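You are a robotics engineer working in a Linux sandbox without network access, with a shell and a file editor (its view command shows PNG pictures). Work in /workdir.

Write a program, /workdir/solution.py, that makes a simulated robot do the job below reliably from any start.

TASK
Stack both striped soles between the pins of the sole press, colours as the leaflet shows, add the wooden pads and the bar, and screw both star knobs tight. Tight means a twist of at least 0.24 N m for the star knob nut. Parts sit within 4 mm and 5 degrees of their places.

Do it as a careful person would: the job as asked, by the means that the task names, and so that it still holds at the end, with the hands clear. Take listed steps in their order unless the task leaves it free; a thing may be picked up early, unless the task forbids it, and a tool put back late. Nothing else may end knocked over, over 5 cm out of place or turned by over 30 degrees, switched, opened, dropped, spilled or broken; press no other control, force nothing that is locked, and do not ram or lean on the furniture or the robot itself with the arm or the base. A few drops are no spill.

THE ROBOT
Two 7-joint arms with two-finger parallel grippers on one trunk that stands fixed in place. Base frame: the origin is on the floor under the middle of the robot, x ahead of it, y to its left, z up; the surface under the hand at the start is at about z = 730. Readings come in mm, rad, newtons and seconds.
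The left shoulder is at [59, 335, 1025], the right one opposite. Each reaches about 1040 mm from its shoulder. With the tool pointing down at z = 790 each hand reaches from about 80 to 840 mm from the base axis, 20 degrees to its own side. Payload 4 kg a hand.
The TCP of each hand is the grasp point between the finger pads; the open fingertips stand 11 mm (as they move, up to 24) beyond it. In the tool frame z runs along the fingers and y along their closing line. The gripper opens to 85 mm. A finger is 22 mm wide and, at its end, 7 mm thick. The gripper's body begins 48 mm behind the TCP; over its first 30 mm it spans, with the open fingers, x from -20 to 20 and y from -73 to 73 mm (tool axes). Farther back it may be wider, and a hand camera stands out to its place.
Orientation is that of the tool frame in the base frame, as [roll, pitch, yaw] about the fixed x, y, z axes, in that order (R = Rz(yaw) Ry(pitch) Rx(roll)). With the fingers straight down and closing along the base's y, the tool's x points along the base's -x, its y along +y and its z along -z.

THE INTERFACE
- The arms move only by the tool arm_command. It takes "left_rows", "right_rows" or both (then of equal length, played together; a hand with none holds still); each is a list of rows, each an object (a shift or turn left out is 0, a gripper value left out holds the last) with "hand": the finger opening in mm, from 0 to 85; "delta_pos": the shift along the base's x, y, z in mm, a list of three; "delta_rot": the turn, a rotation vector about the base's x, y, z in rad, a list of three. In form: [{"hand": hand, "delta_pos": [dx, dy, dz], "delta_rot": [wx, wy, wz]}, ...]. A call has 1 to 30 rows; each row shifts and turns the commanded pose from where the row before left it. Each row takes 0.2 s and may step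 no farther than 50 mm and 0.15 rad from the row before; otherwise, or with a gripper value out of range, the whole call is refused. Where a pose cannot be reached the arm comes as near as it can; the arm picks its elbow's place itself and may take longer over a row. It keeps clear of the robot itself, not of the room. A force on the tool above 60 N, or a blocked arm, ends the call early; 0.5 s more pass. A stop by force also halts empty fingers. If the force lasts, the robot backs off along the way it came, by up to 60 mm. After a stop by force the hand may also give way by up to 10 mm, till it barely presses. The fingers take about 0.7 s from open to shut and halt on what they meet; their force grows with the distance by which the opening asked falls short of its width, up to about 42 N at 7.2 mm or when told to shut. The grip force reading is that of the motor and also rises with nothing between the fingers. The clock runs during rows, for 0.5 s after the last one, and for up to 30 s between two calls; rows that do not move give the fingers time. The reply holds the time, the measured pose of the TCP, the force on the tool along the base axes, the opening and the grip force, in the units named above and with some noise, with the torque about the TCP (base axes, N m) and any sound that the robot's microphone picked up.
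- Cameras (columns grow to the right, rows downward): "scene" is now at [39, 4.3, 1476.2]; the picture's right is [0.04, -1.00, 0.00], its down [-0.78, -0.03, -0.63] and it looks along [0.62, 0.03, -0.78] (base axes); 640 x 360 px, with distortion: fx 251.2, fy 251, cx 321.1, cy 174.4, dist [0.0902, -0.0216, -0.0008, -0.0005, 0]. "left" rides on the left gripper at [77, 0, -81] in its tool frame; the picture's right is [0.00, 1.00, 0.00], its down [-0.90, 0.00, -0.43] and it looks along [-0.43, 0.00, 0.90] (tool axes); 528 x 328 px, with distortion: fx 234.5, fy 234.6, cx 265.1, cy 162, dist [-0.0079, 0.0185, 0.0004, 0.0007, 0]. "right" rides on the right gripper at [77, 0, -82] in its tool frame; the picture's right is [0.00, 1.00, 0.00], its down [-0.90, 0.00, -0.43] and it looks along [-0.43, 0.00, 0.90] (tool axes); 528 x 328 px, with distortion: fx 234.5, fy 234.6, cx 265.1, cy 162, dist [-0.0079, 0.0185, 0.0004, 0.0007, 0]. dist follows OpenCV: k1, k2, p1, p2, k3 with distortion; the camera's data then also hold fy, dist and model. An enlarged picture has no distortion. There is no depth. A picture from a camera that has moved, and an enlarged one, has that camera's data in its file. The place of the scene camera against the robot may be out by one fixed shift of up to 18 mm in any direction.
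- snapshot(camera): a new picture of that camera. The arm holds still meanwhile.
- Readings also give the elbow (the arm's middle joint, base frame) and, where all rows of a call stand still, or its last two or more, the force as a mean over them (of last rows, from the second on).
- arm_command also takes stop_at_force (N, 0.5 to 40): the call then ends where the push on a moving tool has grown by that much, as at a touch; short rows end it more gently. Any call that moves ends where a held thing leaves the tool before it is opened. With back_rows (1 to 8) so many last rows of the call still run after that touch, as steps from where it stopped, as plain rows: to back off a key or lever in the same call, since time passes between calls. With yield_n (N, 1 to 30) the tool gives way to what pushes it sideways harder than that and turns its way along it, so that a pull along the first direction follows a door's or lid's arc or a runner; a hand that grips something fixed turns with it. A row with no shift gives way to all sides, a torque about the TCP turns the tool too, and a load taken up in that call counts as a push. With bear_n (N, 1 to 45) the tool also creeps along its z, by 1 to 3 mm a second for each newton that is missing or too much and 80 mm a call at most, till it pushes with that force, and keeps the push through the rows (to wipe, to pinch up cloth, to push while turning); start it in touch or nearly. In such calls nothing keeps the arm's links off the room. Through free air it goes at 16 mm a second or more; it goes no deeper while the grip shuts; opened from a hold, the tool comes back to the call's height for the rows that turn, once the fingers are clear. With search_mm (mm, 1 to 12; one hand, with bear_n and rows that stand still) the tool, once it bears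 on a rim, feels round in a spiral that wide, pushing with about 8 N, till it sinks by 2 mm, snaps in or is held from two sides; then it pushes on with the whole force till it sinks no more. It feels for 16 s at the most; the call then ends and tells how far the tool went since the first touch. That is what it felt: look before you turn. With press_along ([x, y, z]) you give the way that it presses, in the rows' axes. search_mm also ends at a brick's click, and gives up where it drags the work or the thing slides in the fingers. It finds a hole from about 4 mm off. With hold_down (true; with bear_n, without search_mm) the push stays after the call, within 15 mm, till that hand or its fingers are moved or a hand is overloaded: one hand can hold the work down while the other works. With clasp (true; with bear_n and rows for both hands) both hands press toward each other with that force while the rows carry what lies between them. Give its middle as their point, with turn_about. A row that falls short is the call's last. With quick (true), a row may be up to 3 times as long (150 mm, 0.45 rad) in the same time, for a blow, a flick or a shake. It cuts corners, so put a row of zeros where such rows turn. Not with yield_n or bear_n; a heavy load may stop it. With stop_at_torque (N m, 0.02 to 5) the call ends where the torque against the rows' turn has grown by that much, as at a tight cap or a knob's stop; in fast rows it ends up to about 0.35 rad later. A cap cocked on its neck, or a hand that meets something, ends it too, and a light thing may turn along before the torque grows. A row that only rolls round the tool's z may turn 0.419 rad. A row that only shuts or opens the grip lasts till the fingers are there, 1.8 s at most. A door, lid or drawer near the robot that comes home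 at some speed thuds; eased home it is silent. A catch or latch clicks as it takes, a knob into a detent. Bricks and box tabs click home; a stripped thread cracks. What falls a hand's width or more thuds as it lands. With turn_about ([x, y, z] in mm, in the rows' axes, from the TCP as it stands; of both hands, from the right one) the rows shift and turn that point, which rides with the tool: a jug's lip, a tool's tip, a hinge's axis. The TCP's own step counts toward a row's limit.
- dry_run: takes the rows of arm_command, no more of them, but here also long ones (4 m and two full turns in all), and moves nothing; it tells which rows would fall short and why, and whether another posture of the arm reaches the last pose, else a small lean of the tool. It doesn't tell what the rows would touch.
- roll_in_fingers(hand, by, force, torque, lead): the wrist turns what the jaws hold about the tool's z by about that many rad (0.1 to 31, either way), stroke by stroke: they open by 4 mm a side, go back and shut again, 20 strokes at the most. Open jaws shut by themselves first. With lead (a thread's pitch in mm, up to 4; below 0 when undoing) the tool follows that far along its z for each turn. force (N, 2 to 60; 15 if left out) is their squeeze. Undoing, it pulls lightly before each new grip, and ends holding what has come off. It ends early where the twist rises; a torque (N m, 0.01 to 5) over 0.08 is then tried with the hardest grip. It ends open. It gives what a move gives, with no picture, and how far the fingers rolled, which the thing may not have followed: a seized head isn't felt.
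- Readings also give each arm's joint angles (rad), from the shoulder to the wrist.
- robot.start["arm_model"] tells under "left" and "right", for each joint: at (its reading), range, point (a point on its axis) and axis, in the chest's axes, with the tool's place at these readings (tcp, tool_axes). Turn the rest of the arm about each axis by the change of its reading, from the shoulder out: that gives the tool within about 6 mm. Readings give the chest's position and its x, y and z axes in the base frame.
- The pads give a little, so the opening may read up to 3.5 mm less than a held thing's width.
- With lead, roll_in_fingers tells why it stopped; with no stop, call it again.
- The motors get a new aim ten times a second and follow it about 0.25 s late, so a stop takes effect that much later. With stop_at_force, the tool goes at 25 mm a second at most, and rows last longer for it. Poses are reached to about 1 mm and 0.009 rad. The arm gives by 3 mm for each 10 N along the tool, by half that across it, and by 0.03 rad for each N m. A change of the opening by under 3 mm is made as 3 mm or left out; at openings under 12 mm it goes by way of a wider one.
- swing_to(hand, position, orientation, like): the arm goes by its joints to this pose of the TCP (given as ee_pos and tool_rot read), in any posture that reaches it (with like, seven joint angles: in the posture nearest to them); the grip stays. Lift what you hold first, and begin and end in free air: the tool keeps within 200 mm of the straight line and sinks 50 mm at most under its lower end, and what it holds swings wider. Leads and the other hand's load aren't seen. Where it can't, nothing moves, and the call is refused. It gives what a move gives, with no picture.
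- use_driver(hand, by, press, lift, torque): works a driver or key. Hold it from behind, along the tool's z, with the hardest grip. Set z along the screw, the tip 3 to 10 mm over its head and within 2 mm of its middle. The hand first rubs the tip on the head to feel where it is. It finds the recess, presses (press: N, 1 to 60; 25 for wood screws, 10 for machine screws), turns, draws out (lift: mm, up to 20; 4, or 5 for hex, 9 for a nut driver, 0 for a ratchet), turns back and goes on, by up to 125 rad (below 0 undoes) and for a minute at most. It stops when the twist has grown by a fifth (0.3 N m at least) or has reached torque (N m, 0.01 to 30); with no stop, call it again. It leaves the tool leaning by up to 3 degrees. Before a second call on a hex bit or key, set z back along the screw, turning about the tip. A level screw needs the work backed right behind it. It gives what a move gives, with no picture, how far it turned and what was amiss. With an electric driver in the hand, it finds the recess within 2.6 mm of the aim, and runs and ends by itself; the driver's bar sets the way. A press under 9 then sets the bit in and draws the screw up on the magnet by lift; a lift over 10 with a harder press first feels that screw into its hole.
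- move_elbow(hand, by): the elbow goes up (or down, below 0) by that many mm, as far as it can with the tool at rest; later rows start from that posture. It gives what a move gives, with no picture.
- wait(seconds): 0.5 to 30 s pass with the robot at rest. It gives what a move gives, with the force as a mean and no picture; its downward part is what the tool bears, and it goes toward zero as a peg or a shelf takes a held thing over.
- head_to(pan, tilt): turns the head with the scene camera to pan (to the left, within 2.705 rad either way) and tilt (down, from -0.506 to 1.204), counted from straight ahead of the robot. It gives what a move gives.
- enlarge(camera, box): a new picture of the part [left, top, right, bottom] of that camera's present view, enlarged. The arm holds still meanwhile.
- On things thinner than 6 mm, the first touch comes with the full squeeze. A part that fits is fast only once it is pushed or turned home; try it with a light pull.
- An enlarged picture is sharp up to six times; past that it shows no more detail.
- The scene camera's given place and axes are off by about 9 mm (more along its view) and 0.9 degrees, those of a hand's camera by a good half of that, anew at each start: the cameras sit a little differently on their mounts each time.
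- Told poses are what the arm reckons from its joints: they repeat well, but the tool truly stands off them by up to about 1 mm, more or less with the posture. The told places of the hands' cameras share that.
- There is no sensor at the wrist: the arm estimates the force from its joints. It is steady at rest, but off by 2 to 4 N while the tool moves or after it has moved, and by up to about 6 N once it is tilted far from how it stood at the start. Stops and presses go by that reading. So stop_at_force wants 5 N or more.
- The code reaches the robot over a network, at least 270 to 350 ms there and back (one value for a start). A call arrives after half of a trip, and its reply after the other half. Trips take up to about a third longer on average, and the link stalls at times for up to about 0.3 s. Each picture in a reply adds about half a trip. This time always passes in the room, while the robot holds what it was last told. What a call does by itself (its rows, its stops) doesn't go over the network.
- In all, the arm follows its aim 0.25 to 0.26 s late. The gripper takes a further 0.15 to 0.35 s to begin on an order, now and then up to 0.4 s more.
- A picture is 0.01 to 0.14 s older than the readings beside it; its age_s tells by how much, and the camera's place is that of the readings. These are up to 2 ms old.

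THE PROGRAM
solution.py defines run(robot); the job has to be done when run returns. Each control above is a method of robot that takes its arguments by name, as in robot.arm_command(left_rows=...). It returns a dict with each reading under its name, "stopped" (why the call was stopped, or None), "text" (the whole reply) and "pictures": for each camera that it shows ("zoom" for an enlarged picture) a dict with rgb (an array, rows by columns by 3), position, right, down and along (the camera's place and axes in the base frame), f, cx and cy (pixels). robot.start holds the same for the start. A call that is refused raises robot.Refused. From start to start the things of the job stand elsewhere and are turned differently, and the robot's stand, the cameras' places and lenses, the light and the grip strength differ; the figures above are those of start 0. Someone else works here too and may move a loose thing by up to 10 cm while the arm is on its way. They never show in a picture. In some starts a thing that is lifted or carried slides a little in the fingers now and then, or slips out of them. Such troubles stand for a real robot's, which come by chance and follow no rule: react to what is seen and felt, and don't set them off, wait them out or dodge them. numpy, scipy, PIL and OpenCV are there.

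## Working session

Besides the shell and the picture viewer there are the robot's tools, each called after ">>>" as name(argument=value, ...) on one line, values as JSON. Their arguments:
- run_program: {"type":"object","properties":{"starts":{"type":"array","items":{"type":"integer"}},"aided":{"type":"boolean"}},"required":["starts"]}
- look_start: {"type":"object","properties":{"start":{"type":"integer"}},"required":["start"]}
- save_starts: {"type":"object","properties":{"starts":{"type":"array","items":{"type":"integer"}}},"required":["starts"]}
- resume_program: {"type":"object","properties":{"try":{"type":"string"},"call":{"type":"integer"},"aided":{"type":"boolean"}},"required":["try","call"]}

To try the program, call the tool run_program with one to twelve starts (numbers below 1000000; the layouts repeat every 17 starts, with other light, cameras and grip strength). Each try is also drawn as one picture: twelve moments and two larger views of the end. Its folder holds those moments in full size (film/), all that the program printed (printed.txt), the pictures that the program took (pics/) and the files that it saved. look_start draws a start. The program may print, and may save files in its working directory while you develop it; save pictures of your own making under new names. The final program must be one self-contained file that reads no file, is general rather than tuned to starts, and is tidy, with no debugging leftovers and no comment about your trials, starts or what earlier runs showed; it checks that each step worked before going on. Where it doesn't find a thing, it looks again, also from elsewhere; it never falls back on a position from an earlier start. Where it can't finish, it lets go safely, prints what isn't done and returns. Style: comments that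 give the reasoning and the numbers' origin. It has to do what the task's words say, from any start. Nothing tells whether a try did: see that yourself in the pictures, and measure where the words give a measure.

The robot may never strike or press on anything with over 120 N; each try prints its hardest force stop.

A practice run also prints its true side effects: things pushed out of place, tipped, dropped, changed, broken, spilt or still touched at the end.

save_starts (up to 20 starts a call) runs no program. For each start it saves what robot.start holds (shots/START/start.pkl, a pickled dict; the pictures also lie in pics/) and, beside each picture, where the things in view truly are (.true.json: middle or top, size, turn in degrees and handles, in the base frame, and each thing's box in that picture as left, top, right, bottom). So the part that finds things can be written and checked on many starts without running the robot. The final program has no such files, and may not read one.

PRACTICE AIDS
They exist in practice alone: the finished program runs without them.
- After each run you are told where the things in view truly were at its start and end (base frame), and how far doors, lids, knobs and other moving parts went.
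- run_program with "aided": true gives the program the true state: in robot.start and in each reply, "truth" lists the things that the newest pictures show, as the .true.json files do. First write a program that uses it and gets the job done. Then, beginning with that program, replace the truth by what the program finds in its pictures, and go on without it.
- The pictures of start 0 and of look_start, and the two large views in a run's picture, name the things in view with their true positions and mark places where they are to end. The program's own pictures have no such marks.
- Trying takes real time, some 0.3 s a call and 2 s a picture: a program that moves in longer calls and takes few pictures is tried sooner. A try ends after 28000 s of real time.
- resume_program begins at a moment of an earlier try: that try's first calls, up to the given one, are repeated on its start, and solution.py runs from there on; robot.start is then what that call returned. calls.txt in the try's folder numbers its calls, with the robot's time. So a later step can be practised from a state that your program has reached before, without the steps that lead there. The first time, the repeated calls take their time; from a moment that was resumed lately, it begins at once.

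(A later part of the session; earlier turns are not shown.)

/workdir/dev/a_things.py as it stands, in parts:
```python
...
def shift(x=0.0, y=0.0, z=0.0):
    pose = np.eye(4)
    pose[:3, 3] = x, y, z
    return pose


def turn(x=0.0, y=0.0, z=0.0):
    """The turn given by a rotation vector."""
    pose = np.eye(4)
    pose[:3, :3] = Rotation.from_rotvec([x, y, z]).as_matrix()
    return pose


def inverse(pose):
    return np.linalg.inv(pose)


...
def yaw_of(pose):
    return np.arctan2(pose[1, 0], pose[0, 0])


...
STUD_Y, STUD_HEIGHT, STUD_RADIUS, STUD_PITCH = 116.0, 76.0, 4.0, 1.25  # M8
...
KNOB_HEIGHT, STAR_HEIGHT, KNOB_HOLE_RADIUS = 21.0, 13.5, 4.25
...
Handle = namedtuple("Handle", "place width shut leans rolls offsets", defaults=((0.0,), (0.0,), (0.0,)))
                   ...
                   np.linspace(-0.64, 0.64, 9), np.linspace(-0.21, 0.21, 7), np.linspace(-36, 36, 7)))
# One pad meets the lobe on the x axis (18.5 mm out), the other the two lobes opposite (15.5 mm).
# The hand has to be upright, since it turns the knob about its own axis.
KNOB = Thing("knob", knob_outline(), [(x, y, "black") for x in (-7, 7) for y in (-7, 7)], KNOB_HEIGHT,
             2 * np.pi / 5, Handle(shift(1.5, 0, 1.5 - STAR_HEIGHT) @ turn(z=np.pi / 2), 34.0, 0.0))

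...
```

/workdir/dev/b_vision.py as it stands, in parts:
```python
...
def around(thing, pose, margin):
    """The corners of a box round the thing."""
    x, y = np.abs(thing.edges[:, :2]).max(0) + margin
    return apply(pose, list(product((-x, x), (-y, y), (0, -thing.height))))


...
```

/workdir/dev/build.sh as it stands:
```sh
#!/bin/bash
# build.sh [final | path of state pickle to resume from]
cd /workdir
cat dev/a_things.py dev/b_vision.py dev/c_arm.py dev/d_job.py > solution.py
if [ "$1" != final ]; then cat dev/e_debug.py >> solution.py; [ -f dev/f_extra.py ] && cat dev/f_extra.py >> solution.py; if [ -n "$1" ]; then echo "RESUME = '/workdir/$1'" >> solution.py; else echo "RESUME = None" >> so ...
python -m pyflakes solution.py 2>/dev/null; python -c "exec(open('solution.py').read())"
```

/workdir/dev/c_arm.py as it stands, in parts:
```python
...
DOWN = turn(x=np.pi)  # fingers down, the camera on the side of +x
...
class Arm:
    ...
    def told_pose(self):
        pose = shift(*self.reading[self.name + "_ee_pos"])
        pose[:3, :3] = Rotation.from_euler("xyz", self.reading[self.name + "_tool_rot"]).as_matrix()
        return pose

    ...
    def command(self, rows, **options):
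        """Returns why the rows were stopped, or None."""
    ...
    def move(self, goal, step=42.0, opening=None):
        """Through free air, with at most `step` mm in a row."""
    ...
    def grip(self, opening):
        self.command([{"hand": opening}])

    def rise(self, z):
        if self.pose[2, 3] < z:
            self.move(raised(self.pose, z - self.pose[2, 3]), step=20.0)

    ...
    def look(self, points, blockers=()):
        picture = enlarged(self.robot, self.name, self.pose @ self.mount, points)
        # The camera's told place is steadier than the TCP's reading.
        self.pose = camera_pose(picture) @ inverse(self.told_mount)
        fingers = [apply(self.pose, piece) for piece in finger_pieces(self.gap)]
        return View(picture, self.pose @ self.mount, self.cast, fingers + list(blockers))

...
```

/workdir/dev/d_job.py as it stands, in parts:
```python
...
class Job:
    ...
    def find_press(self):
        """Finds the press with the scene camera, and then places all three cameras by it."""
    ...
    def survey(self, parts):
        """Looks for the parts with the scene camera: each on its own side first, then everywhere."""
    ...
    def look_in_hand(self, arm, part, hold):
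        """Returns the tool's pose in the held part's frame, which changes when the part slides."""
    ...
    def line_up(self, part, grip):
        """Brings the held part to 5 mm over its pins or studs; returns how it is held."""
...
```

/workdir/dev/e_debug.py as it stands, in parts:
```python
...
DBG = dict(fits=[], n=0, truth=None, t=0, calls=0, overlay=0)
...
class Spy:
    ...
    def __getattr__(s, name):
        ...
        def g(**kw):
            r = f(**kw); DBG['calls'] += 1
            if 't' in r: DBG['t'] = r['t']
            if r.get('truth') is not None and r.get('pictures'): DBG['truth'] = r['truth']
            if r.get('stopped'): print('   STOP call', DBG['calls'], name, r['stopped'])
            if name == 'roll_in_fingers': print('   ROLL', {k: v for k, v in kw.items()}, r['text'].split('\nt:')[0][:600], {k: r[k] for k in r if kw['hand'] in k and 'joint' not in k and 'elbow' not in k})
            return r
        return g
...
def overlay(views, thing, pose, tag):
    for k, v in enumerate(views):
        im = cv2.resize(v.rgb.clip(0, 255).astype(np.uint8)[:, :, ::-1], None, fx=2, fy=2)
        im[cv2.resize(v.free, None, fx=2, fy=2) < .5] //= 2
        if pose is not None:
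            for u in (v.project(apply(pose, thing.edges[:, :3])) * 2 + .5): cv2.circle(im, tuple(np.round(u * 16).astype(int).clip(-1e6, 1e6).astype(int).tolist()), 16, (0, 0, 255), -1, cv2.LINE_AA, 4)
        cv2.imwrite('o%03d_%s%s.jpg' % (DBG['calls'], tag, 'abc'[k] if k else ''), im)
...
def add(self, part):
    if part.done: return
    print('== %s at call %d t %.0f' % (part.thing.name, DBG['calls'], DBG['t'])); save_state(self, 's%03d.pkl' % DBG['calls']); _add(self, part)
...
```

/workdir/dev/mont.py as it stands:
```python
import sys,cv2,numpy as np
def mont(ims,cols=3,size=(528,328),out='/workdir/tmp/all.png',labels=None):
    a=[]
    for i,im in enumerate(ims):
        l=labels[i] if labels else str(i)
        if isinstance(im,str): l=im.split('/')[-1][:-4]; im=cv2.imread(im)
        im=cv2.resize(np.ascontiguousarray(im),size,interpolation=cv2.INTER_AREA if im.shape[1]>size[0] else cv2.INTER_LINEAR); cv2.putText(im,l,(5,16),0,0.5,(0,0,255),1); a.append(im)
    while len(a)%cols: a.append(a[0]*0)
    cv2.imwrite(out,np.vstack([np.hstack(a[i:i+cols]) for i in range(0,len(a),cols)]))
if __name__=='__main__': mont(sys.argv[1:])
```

```bash
cd /workdir; cat runs/013_start0/printed.txt | cut -c1-700 | head -70
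```

```text
== knob at call 355 t 0
GRIP knob left hold [ 0.5  1.4 11.5] [-0.0, 0.0, -18.0] roll [0. 0. 0.] cpu 0.0 [0.162, 0.019, 0.609, 2.073, -0.009, 1.052, 0.054]
knob: the right arm did not arrive (out of reach)
GRIP knob left hold [ 0.5  1.4 11.5] [-0.0, 0.0, -18.0] roll [0. 0. 0.] cpu 0.0 [0.162, 0.019, 0.609, 2.073, -0.009, 1.052, 0.054]
      free [492.  -21.7 750.6] [-0.64, -1.61, -14.86] 0.99
  [359 t685] look knob sup 1.00 n3 [492.4 -22.  751.4] [-0.0, -0.0, -14.84] err [0.4 0.  0.9] true yaw 129.0 tilt 0  | seat [-157.4 -168.4  -69.9]
      free [492.8 -22.5 752.5] [-1.51, -0.68, -14.55] 0.95
  [361 t688] look knob sup 0.95 n3 [492.2 -22.3 751.4] [-0.0, -0.0, -14.85] err [ 0.2 -0.3  0.9] true yaw 129.0 tilt 0  | seat [-157.6 -168.7  -69.9]
  [367 t702] hand knob sup 1.00 n2 [650.7 148.3 857.3] [-0.37, -0.67, 1.15] err [0.9 0.2 1.8] true yaw 145.0 tilt 0 | hold [-0.   0.3 10.8] [0.26, 0.68, -19.33] gap 34.3 | seat [ 0.9  1.9 36. ]
  [369 t704] hand knob sup 1.00 n2 [649.5 146.2 845.4] [-0.11, -0.31, -0.13] err [1.5 0.2 0.9] true yaw 144.0 tilt 0 | hold [ 0.   0.4 10.8] [-0.02, 0.7, -19.04] gap 34.3 | seat [-0.4 -0.2 24.1]
   hover knob bottom over plate 82.0 [649.3, 146.0, 856.2] [-0.9, 0.0, -1.1] [-0.05, 0.05, -0.19] 34.3 0.113
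   STOP call 370 arm_command stopped in row 8 (left hand): the force on the tool changed by as much as was asked; the commanded pose now lies on the row's line, as far along as the tool got
left 13.033656319870683
   touch knob bottom over plate 76.9 [649.2, 146.1, 851.1] [0.1, -0.4, 0.5] [-0.25, 0.08, -0.25] 34.3 0.113
  [371 t707] hand knob sup 1.00 n2 [649.6 146.3 840.5] [0.05, -0.09, -0.13] err [ 1.6 -0.7  1. ] true yaw 144.0 tilt 0 | hold [-0.   0.4 10.8] [-0.13, 0.52, -19.06] gap 34.3 | seat [-0.3 -0.1 19.2]
t: 709.2
left_ee_pos: [650.1, 145.5, 842.0]
left_tool_rot: [-3.138, 0.01, -0.335]
left_force: [1.7, 0.0, -1.0]
left_mean force: [1.6, -0.04, 0.74]
left_ft_torque: [-0.1, -0.16, -0.09]
left_finger_gap: 34.3
left_finger_force: 42.0
left_joint angles: [0.372, 0.92, 0.154, 1.075, -0.129, 1.166, 0.11]
left_elbow: [373.9, 213.0, 1278.9]
right_ee_pos: [320.3, -450.3, 980.4]
right_tool_rot: [3.142, -0.002, -0.394]
right_force: [1.7, 0.2, -1.1]
right_mean force: [1.65, 0.13, -1.21]
right_ft_torque: [0.08, 0.04, 0.09]
right_finger_gap: 37.8
right_finger_force: 0.1
right_joint angles: [-0.665, 0.038, -0.236, 2.051, 0.01, 1.052, 0.031]
right_elbow: [67.9, -342.8, 1445.0]
left joints allow a turn about the tool's z of: [3.491, -3.491]
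chest position: [0.2, 0.0, 1025.0]
chest axes: [[1.0, 0.0, -0.0001], [0.0, 1.0, 0.0], [0.0001, 0.0, 1.0]]
head pan, tilt: [0.002, 0.899]
stops so far: 1, the hardest at 67 N
   bear knob bottom over plate 67.8 [650.1, 145.5, 842.0] [1.7, 0.0, -1.0] [-0.1, -0.16, -0.09] 34.3 0.11
  [373 t709] hand knob sup 0.97 n2 [650.1 145.4 831.1] [0.21, -1.92, -0.59] err [ 0.5 -0.6  1.7] true yaw 144.0 tilt 2 | hold [ 0.4  0.4 10.8] [-0.22, 2.53, -18.6] gap 34.3 | seat [ 0.2 -1.   9.9]
   ROLL {'hand': 'left', 'by': 6.3, 'lead': 1.25, 'torque': 0.35} t: 733.0
left_ee_pos: [649.9, 145.5, 842.0]
left_tool_rot: [3.14, -0.007, 2.806]
left_force: [-0.1, 0.2, 1.1]
left_mean force: [0.03, 0.39, 1.26]
left_ft_torque: [-0.08, 0.05, -0.17]
left_finger_gap: 51.1
left_finger_force: 0.1
left_joint angles: [0.035, 1.011, -0.649, 1.059, 0.572, 1.243, 2.848]
left_elbow: [414.0, 324.1, 1251.9]
right_ee_pos: [320.2, -450.3, 980.5]
right_tool_rot: [3.142, -0.002, -0.394]
right_force: [1.7, 0.2, -1.1]
right_mean force: [1.79, 0.14, -1.11]
right_ft_torque: [0.07, 0.02, 0.05]
right_finger_gap: 37.8
right_finger_force: 0.0
right_joint angles: [-0.665, 0.038, -0. {'left_ee_pos': [649.9, 145.5, 842.0], 'left_tool_rot': [3.14, -0.007, 2.806], 'left_force': [-0.1, 0.2, 1.1], 'left_mean force': [0.03, 0.39, 1.26], 'left_ft_torque': [-0.08, 0.05, -0.17], 'left_finger_gap': 51.1, 'left_finger_force': 0.1}
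   rolled knob bottom over plate 67.8 [649.9, 145.5, 842.0] [-0.1, 0.2, 1.1] [-0.08, 0.05, -0.17] 51.1 2.848
{'stopped': None, 't': 733.0, 'head pan, tilt': [0.002, 0.899], 'stops so far': '1, the hardest at 67 N', 'fingers rolled': 6.283, 'strokes': 3}
[{'name': 'star knob nut', 'centre': [532.0, 108.0, 740.0], 'size': [35.0, 35.0, 21.0], 'yaw': 135.0, 'tilt': 0, 'foot_top_z': [730.0, 751.0]}, {'name': 'star knob nut', 'centre': [650.0, 146.0, 817.0], 'size': [35.0, 35.0, 21.0], 'yaw': 145.0, 'tilt': 0, 'foot_top_z': [807.0, 828.0]}]
MAYBE TIGHT
   ROLL {'hand': 'left', 'by': 12.6, 'lead': 1.25, 'torque': 0.35} t: 795.1
left_ee_pos: [650.5, 145.6, 841.3]
left_tool_rot: [3.129, -0.002, 2.803]
left_force: [-0.6, 0.0, -0.2]
left_mean force: [-0.68, 0.03, -0.22]
left_ft_torque: [-0.02, 0.14, -0.07]
left_finger_gap: 51.1
```

```bash
cd /workdir; grep -E "rolled knob|^\{'stopped|STOP|^\[\{'name" runs/013_start0/printed.txt | sed "s/.*'yaw': 135.0, 'tilt': 0, 'foot_top_z': \[730.0, 751.0\]}, //" | cut -c1-260; grep -A26 "'by': 31" runs/013_start0/printed.txt | head -3; sed -n '370,386p' runs/013_start0/calls.txt; python dev/mont.py runs/013_start0/o3{67,71,73}_hand.jpg $(ls runs/013_start0/o*roll.jpg)
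```

```text
   STOP call 370 arm_command stopped in row 8 (left hand): the force on the tool changed by as much as was asked; the commanded pose now lies on the row's line, as far along as the tool got
   rolled knob bottom over plate 67.8 [649.9, 145.5, 842.0] [-0.1, 0.2, 1.1] [-0.08, 0.05, -0.17] 51.1 2.848
{'stopped': None, 't': 733.0, 'head pan, tilt': [0.002, 0.899], 'stops so far': '1, the hardest at 67 N', 'fingers rolled': 6.283, 'strokes': 3}
{'name': 'star knob nut', 'centre': [650.0, 146.0, 817.0], 'size': [35.0, 35.0, 21.0], 'yaw': 145.0, 'tilt': 0, 'foot_top_z': [807.0, 828.0]}]
   rolled knob bottom over plate 67.1 [650.5, 145.6, 841.3] [-0.6, 0.0, -0.2] [-0.02, 0.14, -0.07] 51.1 2.826
{'stopped': None, 't': 795.1, 'head pan, tilt': [0.002, 0.899], 'stops so far': '1, the hardest at 67 N', 'fingers rolled': 12.566, 'strokes': 5}
{'name': 'star knob nut', 'centre': [650.0, 146.0, 815.0], 'size': [35.0, 35.0, 21.0], 'yaw': 145.0, 'tilt': 0, 'foot_top_z': [804.0, 825.0]}]
   rolled knob bottom over plate 66.3 [650.6, 145.6, 840.5] [-0.5, 0.7, 0.6] [-0.12, 0.12, -0.3] 51.1 2.822
{'stopped': None, 't': 857.6, 'head pan, tilt': [0.002, 0.899], 'stops so far': '1, the hardest at 67 N', 'fingers rolled': 12.566, 'strokes': 5}
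{'name': 'star knob nut', 'centre': [650.0, 146.0, 812.0], 'size': [35.0, 35.0, 21.0], 'yaw': 145.0, 'tilt': 0, 'foot_top_z': [802.0, 823.0]}]
   STOP call 380 roll_in_fingers the twist at the wrist rose to the torque asked for
   rolled knob bottom over plate 64.6 [650.0, 146.1, 838.8] [0.0, 0.9, 0.3] [-0.22, 0.11, -0.27] 51.1 0.106
{'stopped': 'the twist at the wrist rose to the torque asked for', 't': 923.5, 'head pan, tilt': [0.002, 0.899], 'stops so far': '1, the hardest at 67 N', 'fingers rolled': 9.425, 'strokes': 6}
{'name': 'star knob nut', 'centre': [650.0, 146.0, 811.0], 'size': [35.0, 35.0, 21.0], 'yaw': -36.0, 'tilt': 0, 'foot_top_z': [800.0, 821.0]}]
   STOP call 382 roll_in_fingers the twist at the wrist rose to the torque asked for
   rolled knob bottom over plate 64.8 [650.0, 146.1, 839.0] [-0.7, -0.1, 0.6] [-0.15, 0.05, -0.21] 51.1 0.103
{'stopped': 'the twist at the wrist rose to the torque asked for', 't': 936.5, 'head pan, tilt': [0.002, 0.899], 'stops so far': '1, the hardest at 67 N', 'fingers rolled': 0.0, 'strokes': 2}
{'name': 'star knob nut', 'centre': [650.0, 146.0, 811.0], 'size': [35.0, 35.0, 21.0], 'yaw': -36.0, 'tilt': 0, 'foot_top_z': [800.0, 821.0]}]
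   STOP call 384 roll_in_fingers the twist at the wrist rose to the torque asked for
   rolled knob bottom over plate 64.9 [650.0, 146.1, 839.1] [-0.6, 0.8, 0.2] [-0.08, -0.02, -0.16] 51.1 0.099
{'stopped': 'the twist at the wrist rose to the torque asked for', 't': 950.1, 'head pan, tilt': [0.002, 0.899], 'stops so far': '1, the hardest at 67 N', 'fingers rolled': 0.0, 'strokes': 2}
{'name': 'star knob nut', 'centre': [650.0, 146.0, 811.0], 'size': [35.0, 35.0, 21.0], 'yaw': -36.0, 'tilt': 0, 'foot_top_z': [800.0, 821.0]}]
   ROLL {'hand': 'left', 'by': 31, 'lead': 1.25, 'torque': 0.35} t: 857.6
left_ee_pos: [650.6, 145.6, 840.5]
left_tool_rot: [3.138, 0.005, 2.802]
370 706.9 s arm_command
371 707.2 s enlarge
372 709.2 s arm_command
373 709.5 s enlarge
374 733.0 s roll_in_fingers
375 733.4 s enlarge
376 795.1 s roll_in_fingers
377 795.4 s enlarge
378 857.6 s roll_in_fingers
379 857.9 s enlarge
380 923.5 s roll_in_fingers
381 923.8 s enlarge
382 936.5 s roll_in_fingers
383 936.8 s enlarge
384 950.1 s roll_in_fingers
385 950.4 s enlarge
386 953.0 s arm_command
```

View /workdir/tmp/all.png

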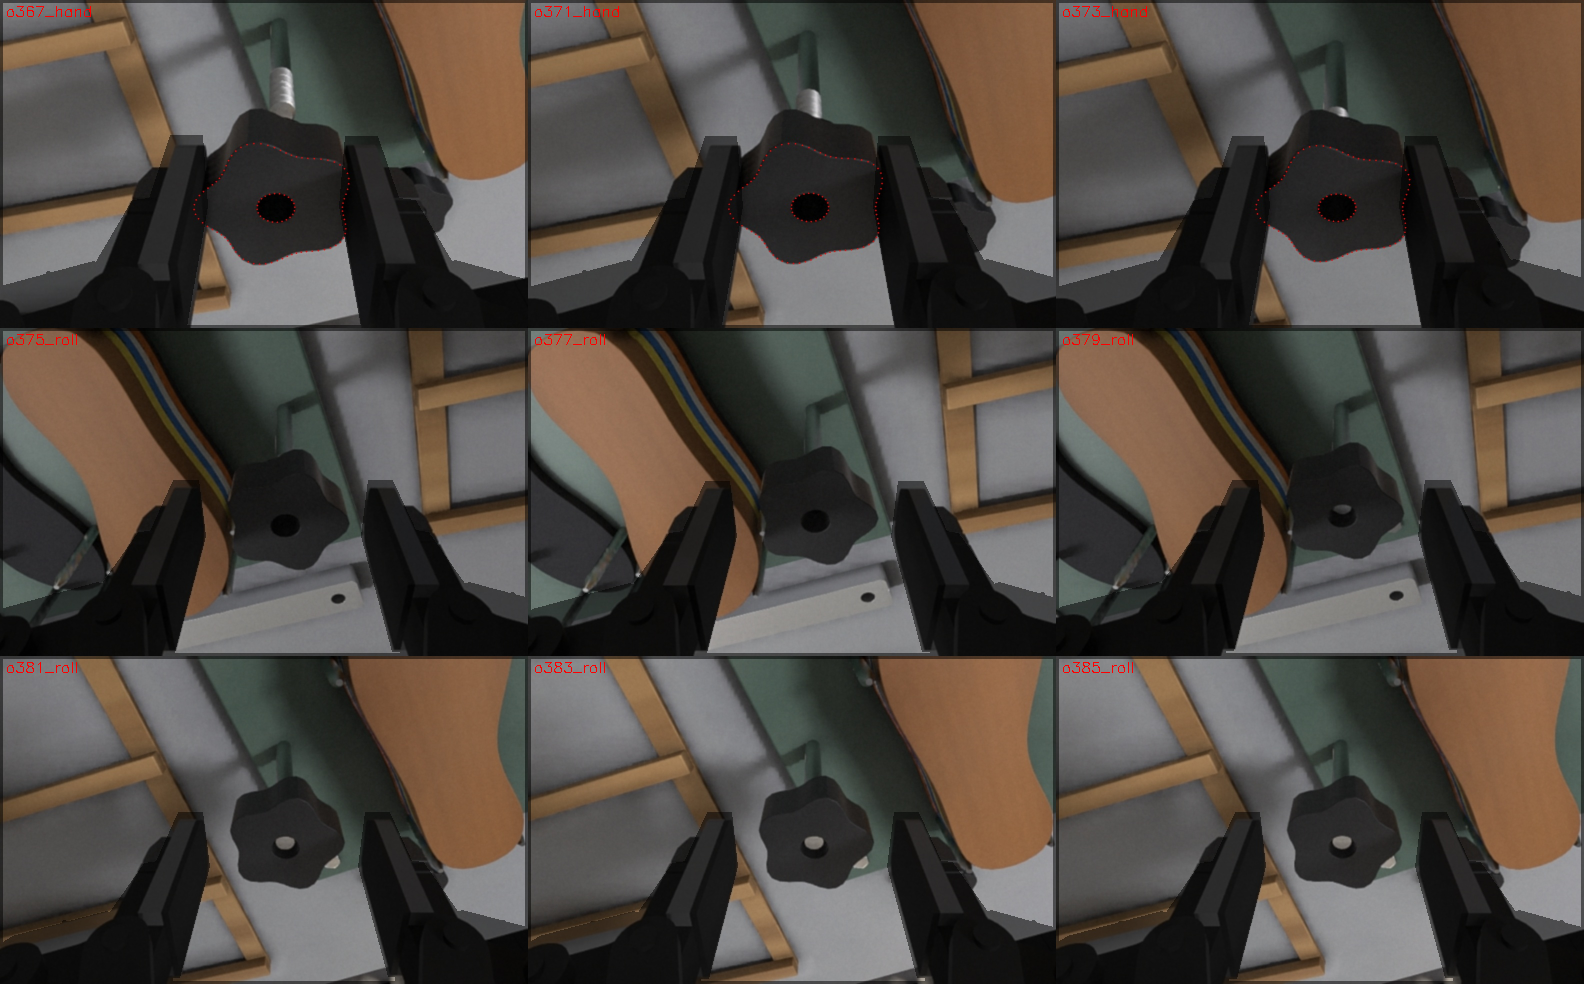

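```bash
cd /workdir
python - <<'E'
a=open('dev/a_things.py').read()
a=a.replace('''# One pad meets the lobe on the x axis (18.5 mm out), the other the two lobes opposite (15.5 mm).
# The hand has to be upright, since it turns the knob about its own axis.''','''# The pads close on the star's lobes, alike from all sides. The hand has to be upright, since it
# turns the knob about its own axis.''')
a=a.replace("Handle(shift(1.5, 0, 1.5 - STAR_HEIGHT) @ turn(z=np.pi / 2), 34.0, 0.0))","Handle(shift(z=1.5 - STAR_HEIGHT), 34.3, 0.0))")
open('dev/a_things.py','w').write(a)
e=open('dev/e_debug.py').read()
e=e.replace("""print('   ROLL', {k: v for k, v in kw.items()}, r['text'].split('\\nt:')[0][:600], {k: r[k] for k in r if kw['hand'] in k and 'joint' not in k and 'elbow' not in k})""",
"""print('   ROLL', kw, {k: v for k, v in r.items() if not k.startswith(('left', 'right', 'chest', 'text', 'truth', 'pictures', 'head', 'stops'))}, r[kw['hand'] + '_ee_pos'], r[kw['hand'] + '_joint angles'][6])
            extra = {k: v for k, v in r.items() if not k.startswith(('left', 'right', 'chest', 'text', 'truth', 'pictures', 'head', 'stops', 'stopped', 'fingers', 'strokes')) and k != 't' and 'times' not in k}
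            if extra: print('   EXTRA call', DBG['calls'], extra)""")
open('dev/e_debug.py','w').write(e)
E
cat > dev/f_extra.py <<'E'
def screw(self, part, grip):
    arm, seat = grip.arm, grip.seat
    hold = self.line_up(part, grip)
    def st(tag):
        r = arm.reading; print('  ', tag, 'knob bottom over plate %.1f' % ((arm.told_pose() @ inverse(hold))[2, 3] - KNOB_HEIGHT - arm.press[2, 3]), r[arm.name + '_ee_pos'], r[arm.name + '_force'], r[arm.name + '_ft_torque'], arm.gap, r[arm.name + '_joint angles'][6])
    def tr():
        v = arm.look(around(KNOB, part.pose, 25)); overlay([v], KNOB, None, 'roll')
        print('     ', [(t['centre'], t['yaw'], t['foot_top_z']) for t in DBG['truth'] if 'knob' in t['name'] and t['centre'][2] > 780])
    def roll(**k):
        arm.reading = self.robot.roll_in_fingers(hand=arm.name, lead=STUD_PITCH, **k); arm.pose = arm.told_pose(); tr()
    if part.side < 0: arm.move(shift(2, 1.5) @ arm.pose)
    arm.command([{}] * 3, bear_n=10, search_mm=4); st('search')
    hold = self.look_in_hand(arm, part, hold)
    for _ in range(6):
        roll(by=31, torque=0.3)
        if arm.reading['stopped']: break
    arm.move(shift(*(seat @ hold)[:3, 3]) @ turn(z=yaw_of(seat @ hold)) @ DOWN)
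    if part.side > 0:
        arm.grip(0); st('gripped')
        for i in range(14):
            arm.command([{'delta_rot': [0, 0, -0.025]}, {}, {}]); st('turn'); tr()
            if abs(arm.reading[arm.name + '_ft_torque'][2]) > 1.3: break
        arm.grip(50); st('open'); tr()
    else:
        for tq in (0.4, 0.5, 0.6, 0.8, 1.0, 1.3): roll(by=3, torque=tq)
    self.load = None
    arm.rise(950)
Job.screw = screw
def do(self):
    self.find_press(); self.survey(self.parts)
    for p in self.parts[-2:]: self.add(p)
Job.do = do
E
dev/build.sh runs/010_start0/s035.pkl
```

```text
(no output)
```

>>> resume_program(try="010_start0", call=35, aided=true)

```text
start 0: the program ran to its end; ended at 729 s after 90 calls; force stops 0; side effects: none; picture: runs/014_start0/film.png
truly, at the start (base frame, mm): black sole layer middle [723.0, 334.0, 745.0], turned 84.0 degrees; orange sole layer middle [553.0, 440.0, 745.0], turned 84.0 degrees; white sole layer middle [714.0, 246.0, 745.0], turned 84.0 degrees; blue sole layer middle [535.0, 265.0, 745.0], turned 84.0 degrees; yellow sole layer middle [732.0, 422.0, 745.0], turned 84.0 degrees; pressure pad middle [544.0, 353.0, 749.0], turned 84.0 degrees; black sole layer middle [533.0, -267.0, 745.0], turned -87.0 degrees; orange sole layer middle [717.0, -344.0, 745.0], turned -87.0 degrees; white sole layer middle [527.0, -180.0, 745.0], turned -87.0 degrees; blue sole layer middle [712.0, -257.0, 745.0], turned -87.0 degrees; yellow sole layer middle [538.0, -355.0, 745.0], turned -87.0 degrees; pressure pad middle [707.0, -169.0, 749.0], turned -87.0 degrees; press bar middle [789.0, 20.0, 737.0], turned -90.0 degrees; star knob nut middle [532.0, 108.0, 740.0], turned 135.0 degrees; star knob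 nut middle [492.0, -22.0, 740.0], turned 129.0 degrees; slatted rest middle [623.0, -262.0, 736.0], turned -87.0 degrees
truly, at the end (base frame, mm): black sole layer middle [723.0, 334.0, 745.0], turned 84.0 degrees; orange sole layer middle [553.0, 440.0, 745.0], turned 84.0 degrees; white sole layer middle [714.0, 246.0, 745.0], turned 84.0 degrees; blue sole layer middle [535.0, 265.0, 745.0], turned 84.0 degrees; yellow sole layer middle [732.0, 422.0, 745.0], turned 84.0 degrees; pressure pad middle [544.0, 353.0, 749.0], turned 84.0 degrees; black sole layer middle [533.0, -267.0, 745.0], turned -87.0 degrees; orange sole layer middle [717.0, -344.0, 745.0], turned -87.0 degrees; white sole layer middle [527.0, -180.0, 745.0], turned -87.0 degrees; blue sole layer middle [712.0, -257.0, 745.0], turned -87.0 degrees; yellow sole layer middle [538.0, -355.0, 745.0], turned -87.0 degrees; pressure pad middle [707.0, -169.0, 749.0], turned -87.0 degrees; press bar middle [789.0, 20.0, 737.0], turned -90.0 degrees; star knob nut middle [650.0, -86.0, 810.0], turned 143.0 degrees; star knob nut middle [650.0, 146.0, 811.0], turned 145.0 degrees; slatted rest middle [623.0, -262.0, 736.0], turned -87.0 degrees
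.8] -0.232
      [([650.0, -86.0, 810.0], 145.0, [799.0, 820.0]), ([650.0, 146.0, 811.0], 145.0, [800.0, 821.0])]
   STOP call 113 roll_in_fingers the twist at the wrist rose to the torque asked for
   ROLL {'hand': 'right', 'lead': 1.25, 'by': 3, 'torque': 0.4} {'stopped': 'the twist at the wrist rose to the torque asked for', 't': 610.6, 'fingers rolled': 0.035, 'strokes': 2} [648.5, -85.8, 832.6] -0.494
      [([650.0, -86.0, 810.0], 145.0, [799.0, 820.0]), ([650.0, 146.0, 811.0], 145.0, [800.0, 821.0])]
   STOP call 115 roll_in_fingers the twist at the wrist rose to the torque asked for
   ROLL {'hand': 'right', 'lead': 1.25, 'by': 3, 'torque': 0.5} {'stopped': 'the twist at the wrist rose to the torque asked for', 't': 624.0, 'fingers rolled': 0.035, 'strokes': 2} [649.3, -85.4, 832.7] -0.747
      [([650.0, -86.0, 810.0], 143.0, [799.0, 820.0]), ([650.0, 146.0, 811.0], 145.0, [800.0, 821.0])]
   STOP call 117 roll_in_fingers the twist at the wrist rose to the torque asked for
   ROLL {'hand': 'right', 'lead': 1.25, 'by': 3, 'torque': 0.6} {'stopped': 'the twist at the wrist rose to the torque asked for', 't': 637.4, 'fingers rolled': 0.017, 'strokes': 2} [649.4, -85.4, 832.8] -0.778
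      [([650.0, -86.0, 810.0], 143.0, [799.0, 820.0]), ([650.0, 146.0, 811.0], 145.0, [800.0, 821.0])]
   STOP call 119 roll_in_fingers the twist at the wrist rose to the torque asked for
   ROLL {'hand': 'right', 'lead': 1.25, 'by': 3, 'torque': 0.8} {'stopped': 'the twist at the wrist rose to the torque asked for', 't': 684.1, 'fingers rolled': 2.793, 'strokes': 6} [650.5, -85.9, 833.2] -0.806
      [([650.0, -86.0, 810.0], 143.0, [799.0, 820.0]), ([650.0, 146.0, 811.0], 145.0, [800.0, 821.0])]
   ROLL {'hand': 'right', 'lead': 1.25, 'by': 3, 'torque': 1.0} {'stopped': None, 't': 704.2, 'fingers rolled': 3.002, 'strokes': 3} [650.8, -86.0, 833.1] -1.604
      [([650.0, -86.0, 810.0], 143.0, [799.0, 820.0]), ([650.0, 146.0, 811.0], 145.0, [800.0, 821.0])]
   ROLL {'hand': 'right', 'lead': 1.25, 'by': 3, 'torque': 1.3} {'stopped': None, 't': 725.9, 'fingers rolled': 3.002, 'strokes': 2} [650.7, -85.6, 833.0] -2.417
      [([650.0, -86.0, 810.0], 143.0, [799.0, 820.0]), ([650.0, 146.0, 811.0], 145.0, [800.0, 821.0])]
Not done: left black layer, right black layer, left orange layer, right orange layer, left white layer, right white layer, left blue layer, right blue layer, left yellow layer, right yellow layer, left pad, right pad, bar
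END calls 125 t 728.8 cpu 3.506750821
```

```bash
cd /workdir; cat runs/014_start0/printed.txt | grep -v "free\|look knob" | cut -c1-300 | head -100
```

```text
== knob at call 35 t 0
GRIP knob left hold [ 0.   0.  11.4] [-0.0, 0.0, -36.0] roll [0. 0. 0.] cpu 0.0 [-0.559, 0.038, -0.126, 2.053, 0.003, 1.054, 0.035]
  [45 t118] hand knob sup 0.96 n2 [651.5 146.2 858.2] [0.66, -0.61, 7.84] err [ 0.6 -0.7  1.7] true yaw 152.0 tilt 1 | hold [-0.5  0.9 10. ] [-0.27, 0.19, -44.14] gap 34.7 | seat [ 1.6 -0.2 36.9]
  [48 t122] hand knob sup 0.96 n2 [649.6 146.5 844.8] [-0.5, -0.95, 0.02] err [ 0.8 -0.6  1.3] true yaw 144.0 tilt 1 | hold [-0.3  1.   9.8] [-0.39, 1.22, -44.07] gap 34.7 | seat [-0.3  0.1 23.5]
   EXTRA call 49 {'the left tool went since the first touch': [-0.2, 0.1, -0.8]}
   search knob bottom over plate 65.9 [649.8, 146.4, 839.1] [2.7, 5.4, 8.3] [0.0, 0.07, -0.07] 34.3 0.246
  [50 t141] hand knob sup 0.97 n2 [650.6 145.4 829.9] [0.0, -1.46, 3.04] err [ 0.9 -0.6  1.4] true yaw 147.0 tilt 0 | hold [-0.6  1.5  9. ] [-0.79, 1.2, -49.38] gap 34.3 | seat [ 0.7 -1.   8.6]
   ROLL {'hand': 'left', 'lead': 1.25, 'by': 31, 'torque': 0.3} {'stopped': None, 't': 207.2, 'fingers rolled': 15.359, 'strokes': 6} [650.1, 145.5, 837.0] 2.929
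      [([650.0, 146.0, 815.0], -12.0, [805.0, 826.0])]
   ROLL {'hand': 'left', 'lead': 1.25, 'by': 31, 'torque': 0.3} {'stopped': None, 't': 269.6, 'fingers rolled': 12.392, 'strokes': 5} [649.5, 146.0, 835.3] 2.77
      [([650.0, 146.0, 813.0], -2.0, [802.0, 823.0])]
   STOP call 55 roll_in_fingers the twist at the wrist rose to the torque asked for
   ROLL {'hand': 'left', 'lead': 1.25, 'by': 31, 'torque': 0.3} {'stopped': 'the twist at the wrist rose to the torque asked for', 't': 335.7, 'fingers rolled': 9.652, 'strokes': 6} [649.8, 145.6, 834.4] 0.426
      [([650.0, 146.0, 811.0], 148.0, [800.0, 821.0])]
   gripped knob bottom over plate 58.4 [649.0, 147.1, 830.8] [0.3, -0.3, 0.0] [-0.21, 0.15, -0.25] 34.3 0.49
   turn knob bottom over plate 58.4 [649.0, 147.1, 830.8] [0.5, -0.1, -0.2] [-0.09, 0.12, 0.09] 34.3 0.503
      [([650.0, 146.0, 811.0], 147.0, [800.0, 821.0])]
   turn knob bottom over plate 58.4 [649.0, 147.1, 830.8] [0.0, 0.2, -0.7] [-0.05, 0.2, 0.09] 34.3 0.525
      [([650.0, 146.0, 811.0], 145.0, [800.0, 821.0])]
   turn knob bottom over plate 58.4 [649.0, 147.1, 830.8] [0.0, 0.1, -0.6] [-0.22, 0.03, 0.56] 34.3 0.539
      [([650.0, 146.0, 811.0], 145.0, [800.0, 821.0])]
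   turn knob bottom over plate 58.4 [649.0, 147.2, 830.8] [-1.2, 0.1, -0.2] [-0.11, -0.18, 0.73] 34.3 0.557
      [([650.0, 146.0, 811.0], 145.0, [800.0, 821.0])]
   turn knob bottom over plate 58.4 [649.1, 147.2, 830.8] [-1.7, 0.2, -0.6] [-0.2, -0.02, 0.5] 34.7 0.585
      [([650.0, 146.0, 811.0], 145.0, [800.0, 821.0])]
   turn knob bottom over plate 58.4 [649.1, 147.2, 830.8] [-1.2, 0.2, -0.3] [-0.01, 0.02, 0.7] 34.7 0.604
      [([650.0, 146.0, 811.0], 145.0, [800.0, 821.0])]
   turn knob bottom over plate 58.4 [649.1, 147.2, 830.8] [-1.0, 0.1, 0.0] [-0.16, 0.07, 0.58] 34.7 0.625
      [([650.0, 146.0, 811.0], 145.0, [800.0, 821.0])]
   turn knob bottom over plate 58.3 [649.1, 147.2, 830.7] [-0.6, 0.9, -0.3] [-0.35, 0.22, 0.44] 35.1 0.649
      [([650.0, 146.0, 811.0], 145.0, [800.0, 821.0])]
   turn knob bottom over plate 58.3 [649.1, 147.3, 830.7] [-0.8, 1.3, 0.2] [-0.27, 0.0, 0.46] 35.1 0.668
      [([650.0, 146.0, 811.0], 145.0, [800.0, 821.0])]
   turn knob bottom over plate 58.3 [649.2, 147.3, 830.7] [-0.5, 0.4, 0.1] [-0.24, 0.09, 0.43] 35.1 0.695
      [([650.0, 146.0, 811.0], 145.0, [800.0, 821.0])]
   turn knob bottom over plate 58.3 [649.2, 147.4, 830.7] [-0.4, -0.9, 0.6] [0.09, 0.17, 0.29] 35.1 0.717
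      [([650.0, 146.0, 811.0], 145.0, [800.0, 821.0])]
   turn knob bottom over plate 58.3 [649.2, 147.4, 830.7] [-0.1, -1.3, 0.7] [0.2, 0.11, 0.24] 35.1 0.737
      [([650.0, 146.0, 811.0], 145.0, [800.0, 821.0])]
   turn knob bottom over plate 58.3 [649.3, 147.4, 830.7] [0.3, 0.2, -0.2] [-0.12, 0.14, 0.31] 35.1 0.761
      [([650.0, 146.0, 811.0], 145.0, [800.0, 821.0])]
   turn knob bottom over plate 58.3 [649.4, 147.4, 830.7] [0.0, -0.1, 0.3] [-0.16, 0.13, 0.25] 35.1 0.787
      [([650.0, 146.0, 811.0], 145.0, [800.0, 821.0])]
   open knob bottom over plate 58.4 [649.4, 147.4, 830.8] [0.5, 0.1, 0.1] [-0.16, 0.33, -0.15] 49.9 0.794
      [([650.0, 146.0, 811.0], 145.0, [800.0, 821.0])]
== knob at call 89 t 370
GRIP knob right hold [ 0.   0.  11.4] [-0.0, 0.0, 0.0] roll [0. 0. 0.] cpu 0.0 [-1.3, 0.086, -0.911, 2.037, 0.075, 1.054, -0.049]
  [100 t394] hand knob sup 0.98 n2 [647.5 -85.4 857.9] [0.1, 0.0, -0.73] err [ 0.5 -0.4  2.4] true yaw 144.0 tilt 1 | hold [-0.3  0.1 10.4] [0.27, 0.16, 0.1] gap 35.1 | seat [-1.5  0.6 35.9]
  [102 t396] hand knob sup 0.99 n2 [649.3 -86.4 845.7] [0.08, 0.01, -0.19] err [ 0.3 -0.4  2.2] true yaw 144.0 tilt 1 | hold [-0.3  0.1 10.5] [0.29, 0.14, 0.05] gap 35.1 | seat [ 0.3 -0.3 23.7]
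   STOP call 104 arm_command stopped in row 3 (right hand): it sank and bears again, or is held from two sides; the commanded pose is now the measured one
   EXTRA call 104 {'the right tool went since the first touch': [-1.1, -2.3, -11.1]}
   search knob bottom over plate 65.8 [650.6, -86.5, 840.4] [-0.5, 1.2, 1.3] [-0.07, -0.14, 0.31] 34.7 -0.728
  [105 t403] hand knob sup 0.98 n2 [650.5 -86.8 829.9] [-0.25, -0.63, -1.36] err [ 0.6 -0.9  2.4] true yaw 143.0 tilt 0 | hold [-0.5 -0.  10.5] [0.6, 0.36, 1.09] gap 34.7 | seat [ 1.5 -0.8  7.9]
   ROLL {'hand': 'right', 'lead': 1.25, 'by': 31, 'torque': 0.3} {'stopped': None, 't': 468.1, 'fingers rolled': 15.184, 'strokes': 6} [650.4, -85.7, 838.5] -2.8
      [([650.0, -86.0, 814.0], -9.0, [804.0, 825.0]), ([650.0, 146.0, 811.0], 145.0, [800.0, 821.0])]
   ROLL {'hand': 'right', 'lead': 1.25, 'by': 31, 'torque': 0.3} {'stopped': None, 't': 530.1, 'fingers rolled': 12.566, 'strokes': 5} [650.7, -86.3, 837.1] -2.773
      [([650.0, -86.0, 812.0], -12.0, [801.0, 822.0]), ([650.0, 146.0, 811.0], 145.0, [800.0, 821.0])]
   STOP call 110 roll_in_fingers the twist at the wrist rose to the torque asked for
   ROLL {'hand': 'right', 'lead': 1.25, 'by': 31, 'torque': 0.3} {'stopped': 'the twist at the wrist rose to the torque asked for', 't': 596.0, 'fingers rolled': 9.652, 'strokes': 6} [651.0, -86.4, 836.8] -0.232
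      [([650.0, -86.0, 810.0], 145.0, [799.0, 820.0]), ([650.0, 146.0, 811.0], 145.0, [800.0, 821.0])]
   STOP call 113 roll_in_fingers the twist at the wrist rose to the torque asked for
   ROLL {'hand': 'right', 'lead': 1.25, 'by': 3, 'torque': 0.4} {'stopped': 'the twist at the wrist rose to the torque asked for', 't': 610.6, 'fingers rolled': 0.035, 'strokes': 2} [648.5, -85.8, 832.6] -0.494
      [([650.0, -86.0, 810.0], 145.0, [799.0, 820.0]), ([650.0, 146.0, 811.0], 145.0, [800.0, 821.0])]
   STOP call 115 roll_in_fingers the twist at the wrist rose to the torque asked for
   ROLL {'hand': 'right', 'lead': 1.25, 'by': 3, 'torque': 0.5} {'stopped': 'the twist at the wrist rose to the torque asked for', 't': 624.0, 'fingers rolled': 0.035, 'strokes': 2} [649.3, -85.4, 832.7] -0.747
      [([650.0, -86.0, 810.0], 143.0, [799.0, 820.0]), ([650.0, 146.0, 811.0], 145.0, [800.0, 821.0])]
   STOP call 117 roll_in_fingers the twist at the wrist rose to the torque asked for
   ROLL {'hand': 'right', 'lead': 1.25, 'by': 3, 'torque': 0.6} {'stopped': 'the twist at the wrist rose to the torque asked for', 't': 637.4, 'fingers rolled': 0.017, 'strokes': 2} [649.4, -85.4, 832.8] -0.778
      [([650.0, -86.0, 810.0], 143.0, [799.0, 820.0]), ([650.0, 146.0, 811.0], 145.0, [800.0, 821.0])]
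   STOP call 119 roll_in_fingers the twist at the wrist rose to the torque asked for
   ROLL {'hand': 'right', 'lead': 1.25, 'by': 3, 'torque': 0.8} {'stopped': 'the twist at the wrist rose to the torque asked for', 't': 684.1, 'fingers rolled': 2.793, 'strokes': 6} [650.5, -85.9, 833.2] -0.806
      [([650.0, -86.0, 810.0], 143.0, [799.0, 820.0]), ([650.0, 146.0, 811.0], 145.0, [800.0, 821.0])]
   ROLL {'hand': 'right', 'lead': 1.25, 'by': 3, 'torque': 1.0} {'stopped': None, 't': 704.2, 'fingers rolled': 3.002, 'strokes': 3} [650.8, -86.0, 833.1] -1.604
      [([650.0, -86.0, 810.0], 143.0, [799.0, 820.0]), ([650.0, 146.0, 811.0], 145.0, [800.0, 821.0])]
   ROLL {'hand': 'right', 'lead': 1.25, 'by': 3, 'torque': 1.3} {'stopped': None, 't': 725.9, 'fingers rolled': 3.002, 'strokes': 2} [650.7, -85.6, 833.0] -2.417
      [([650.0, -86.0, 810.0], 143.0, [799.0, 820.0]), ([650.0, 146.0, 811.0], 145.0, [800.0, 821.0])]
Not done: left black layer, right black layer, left orange layer, right orange layer, left white layer, right white layer, left blue layer, right blue layer, left yellow layer, right yellow layer, left pad, right pad, bar
END calls 125 t 728.8 cpu 3.506750821
```

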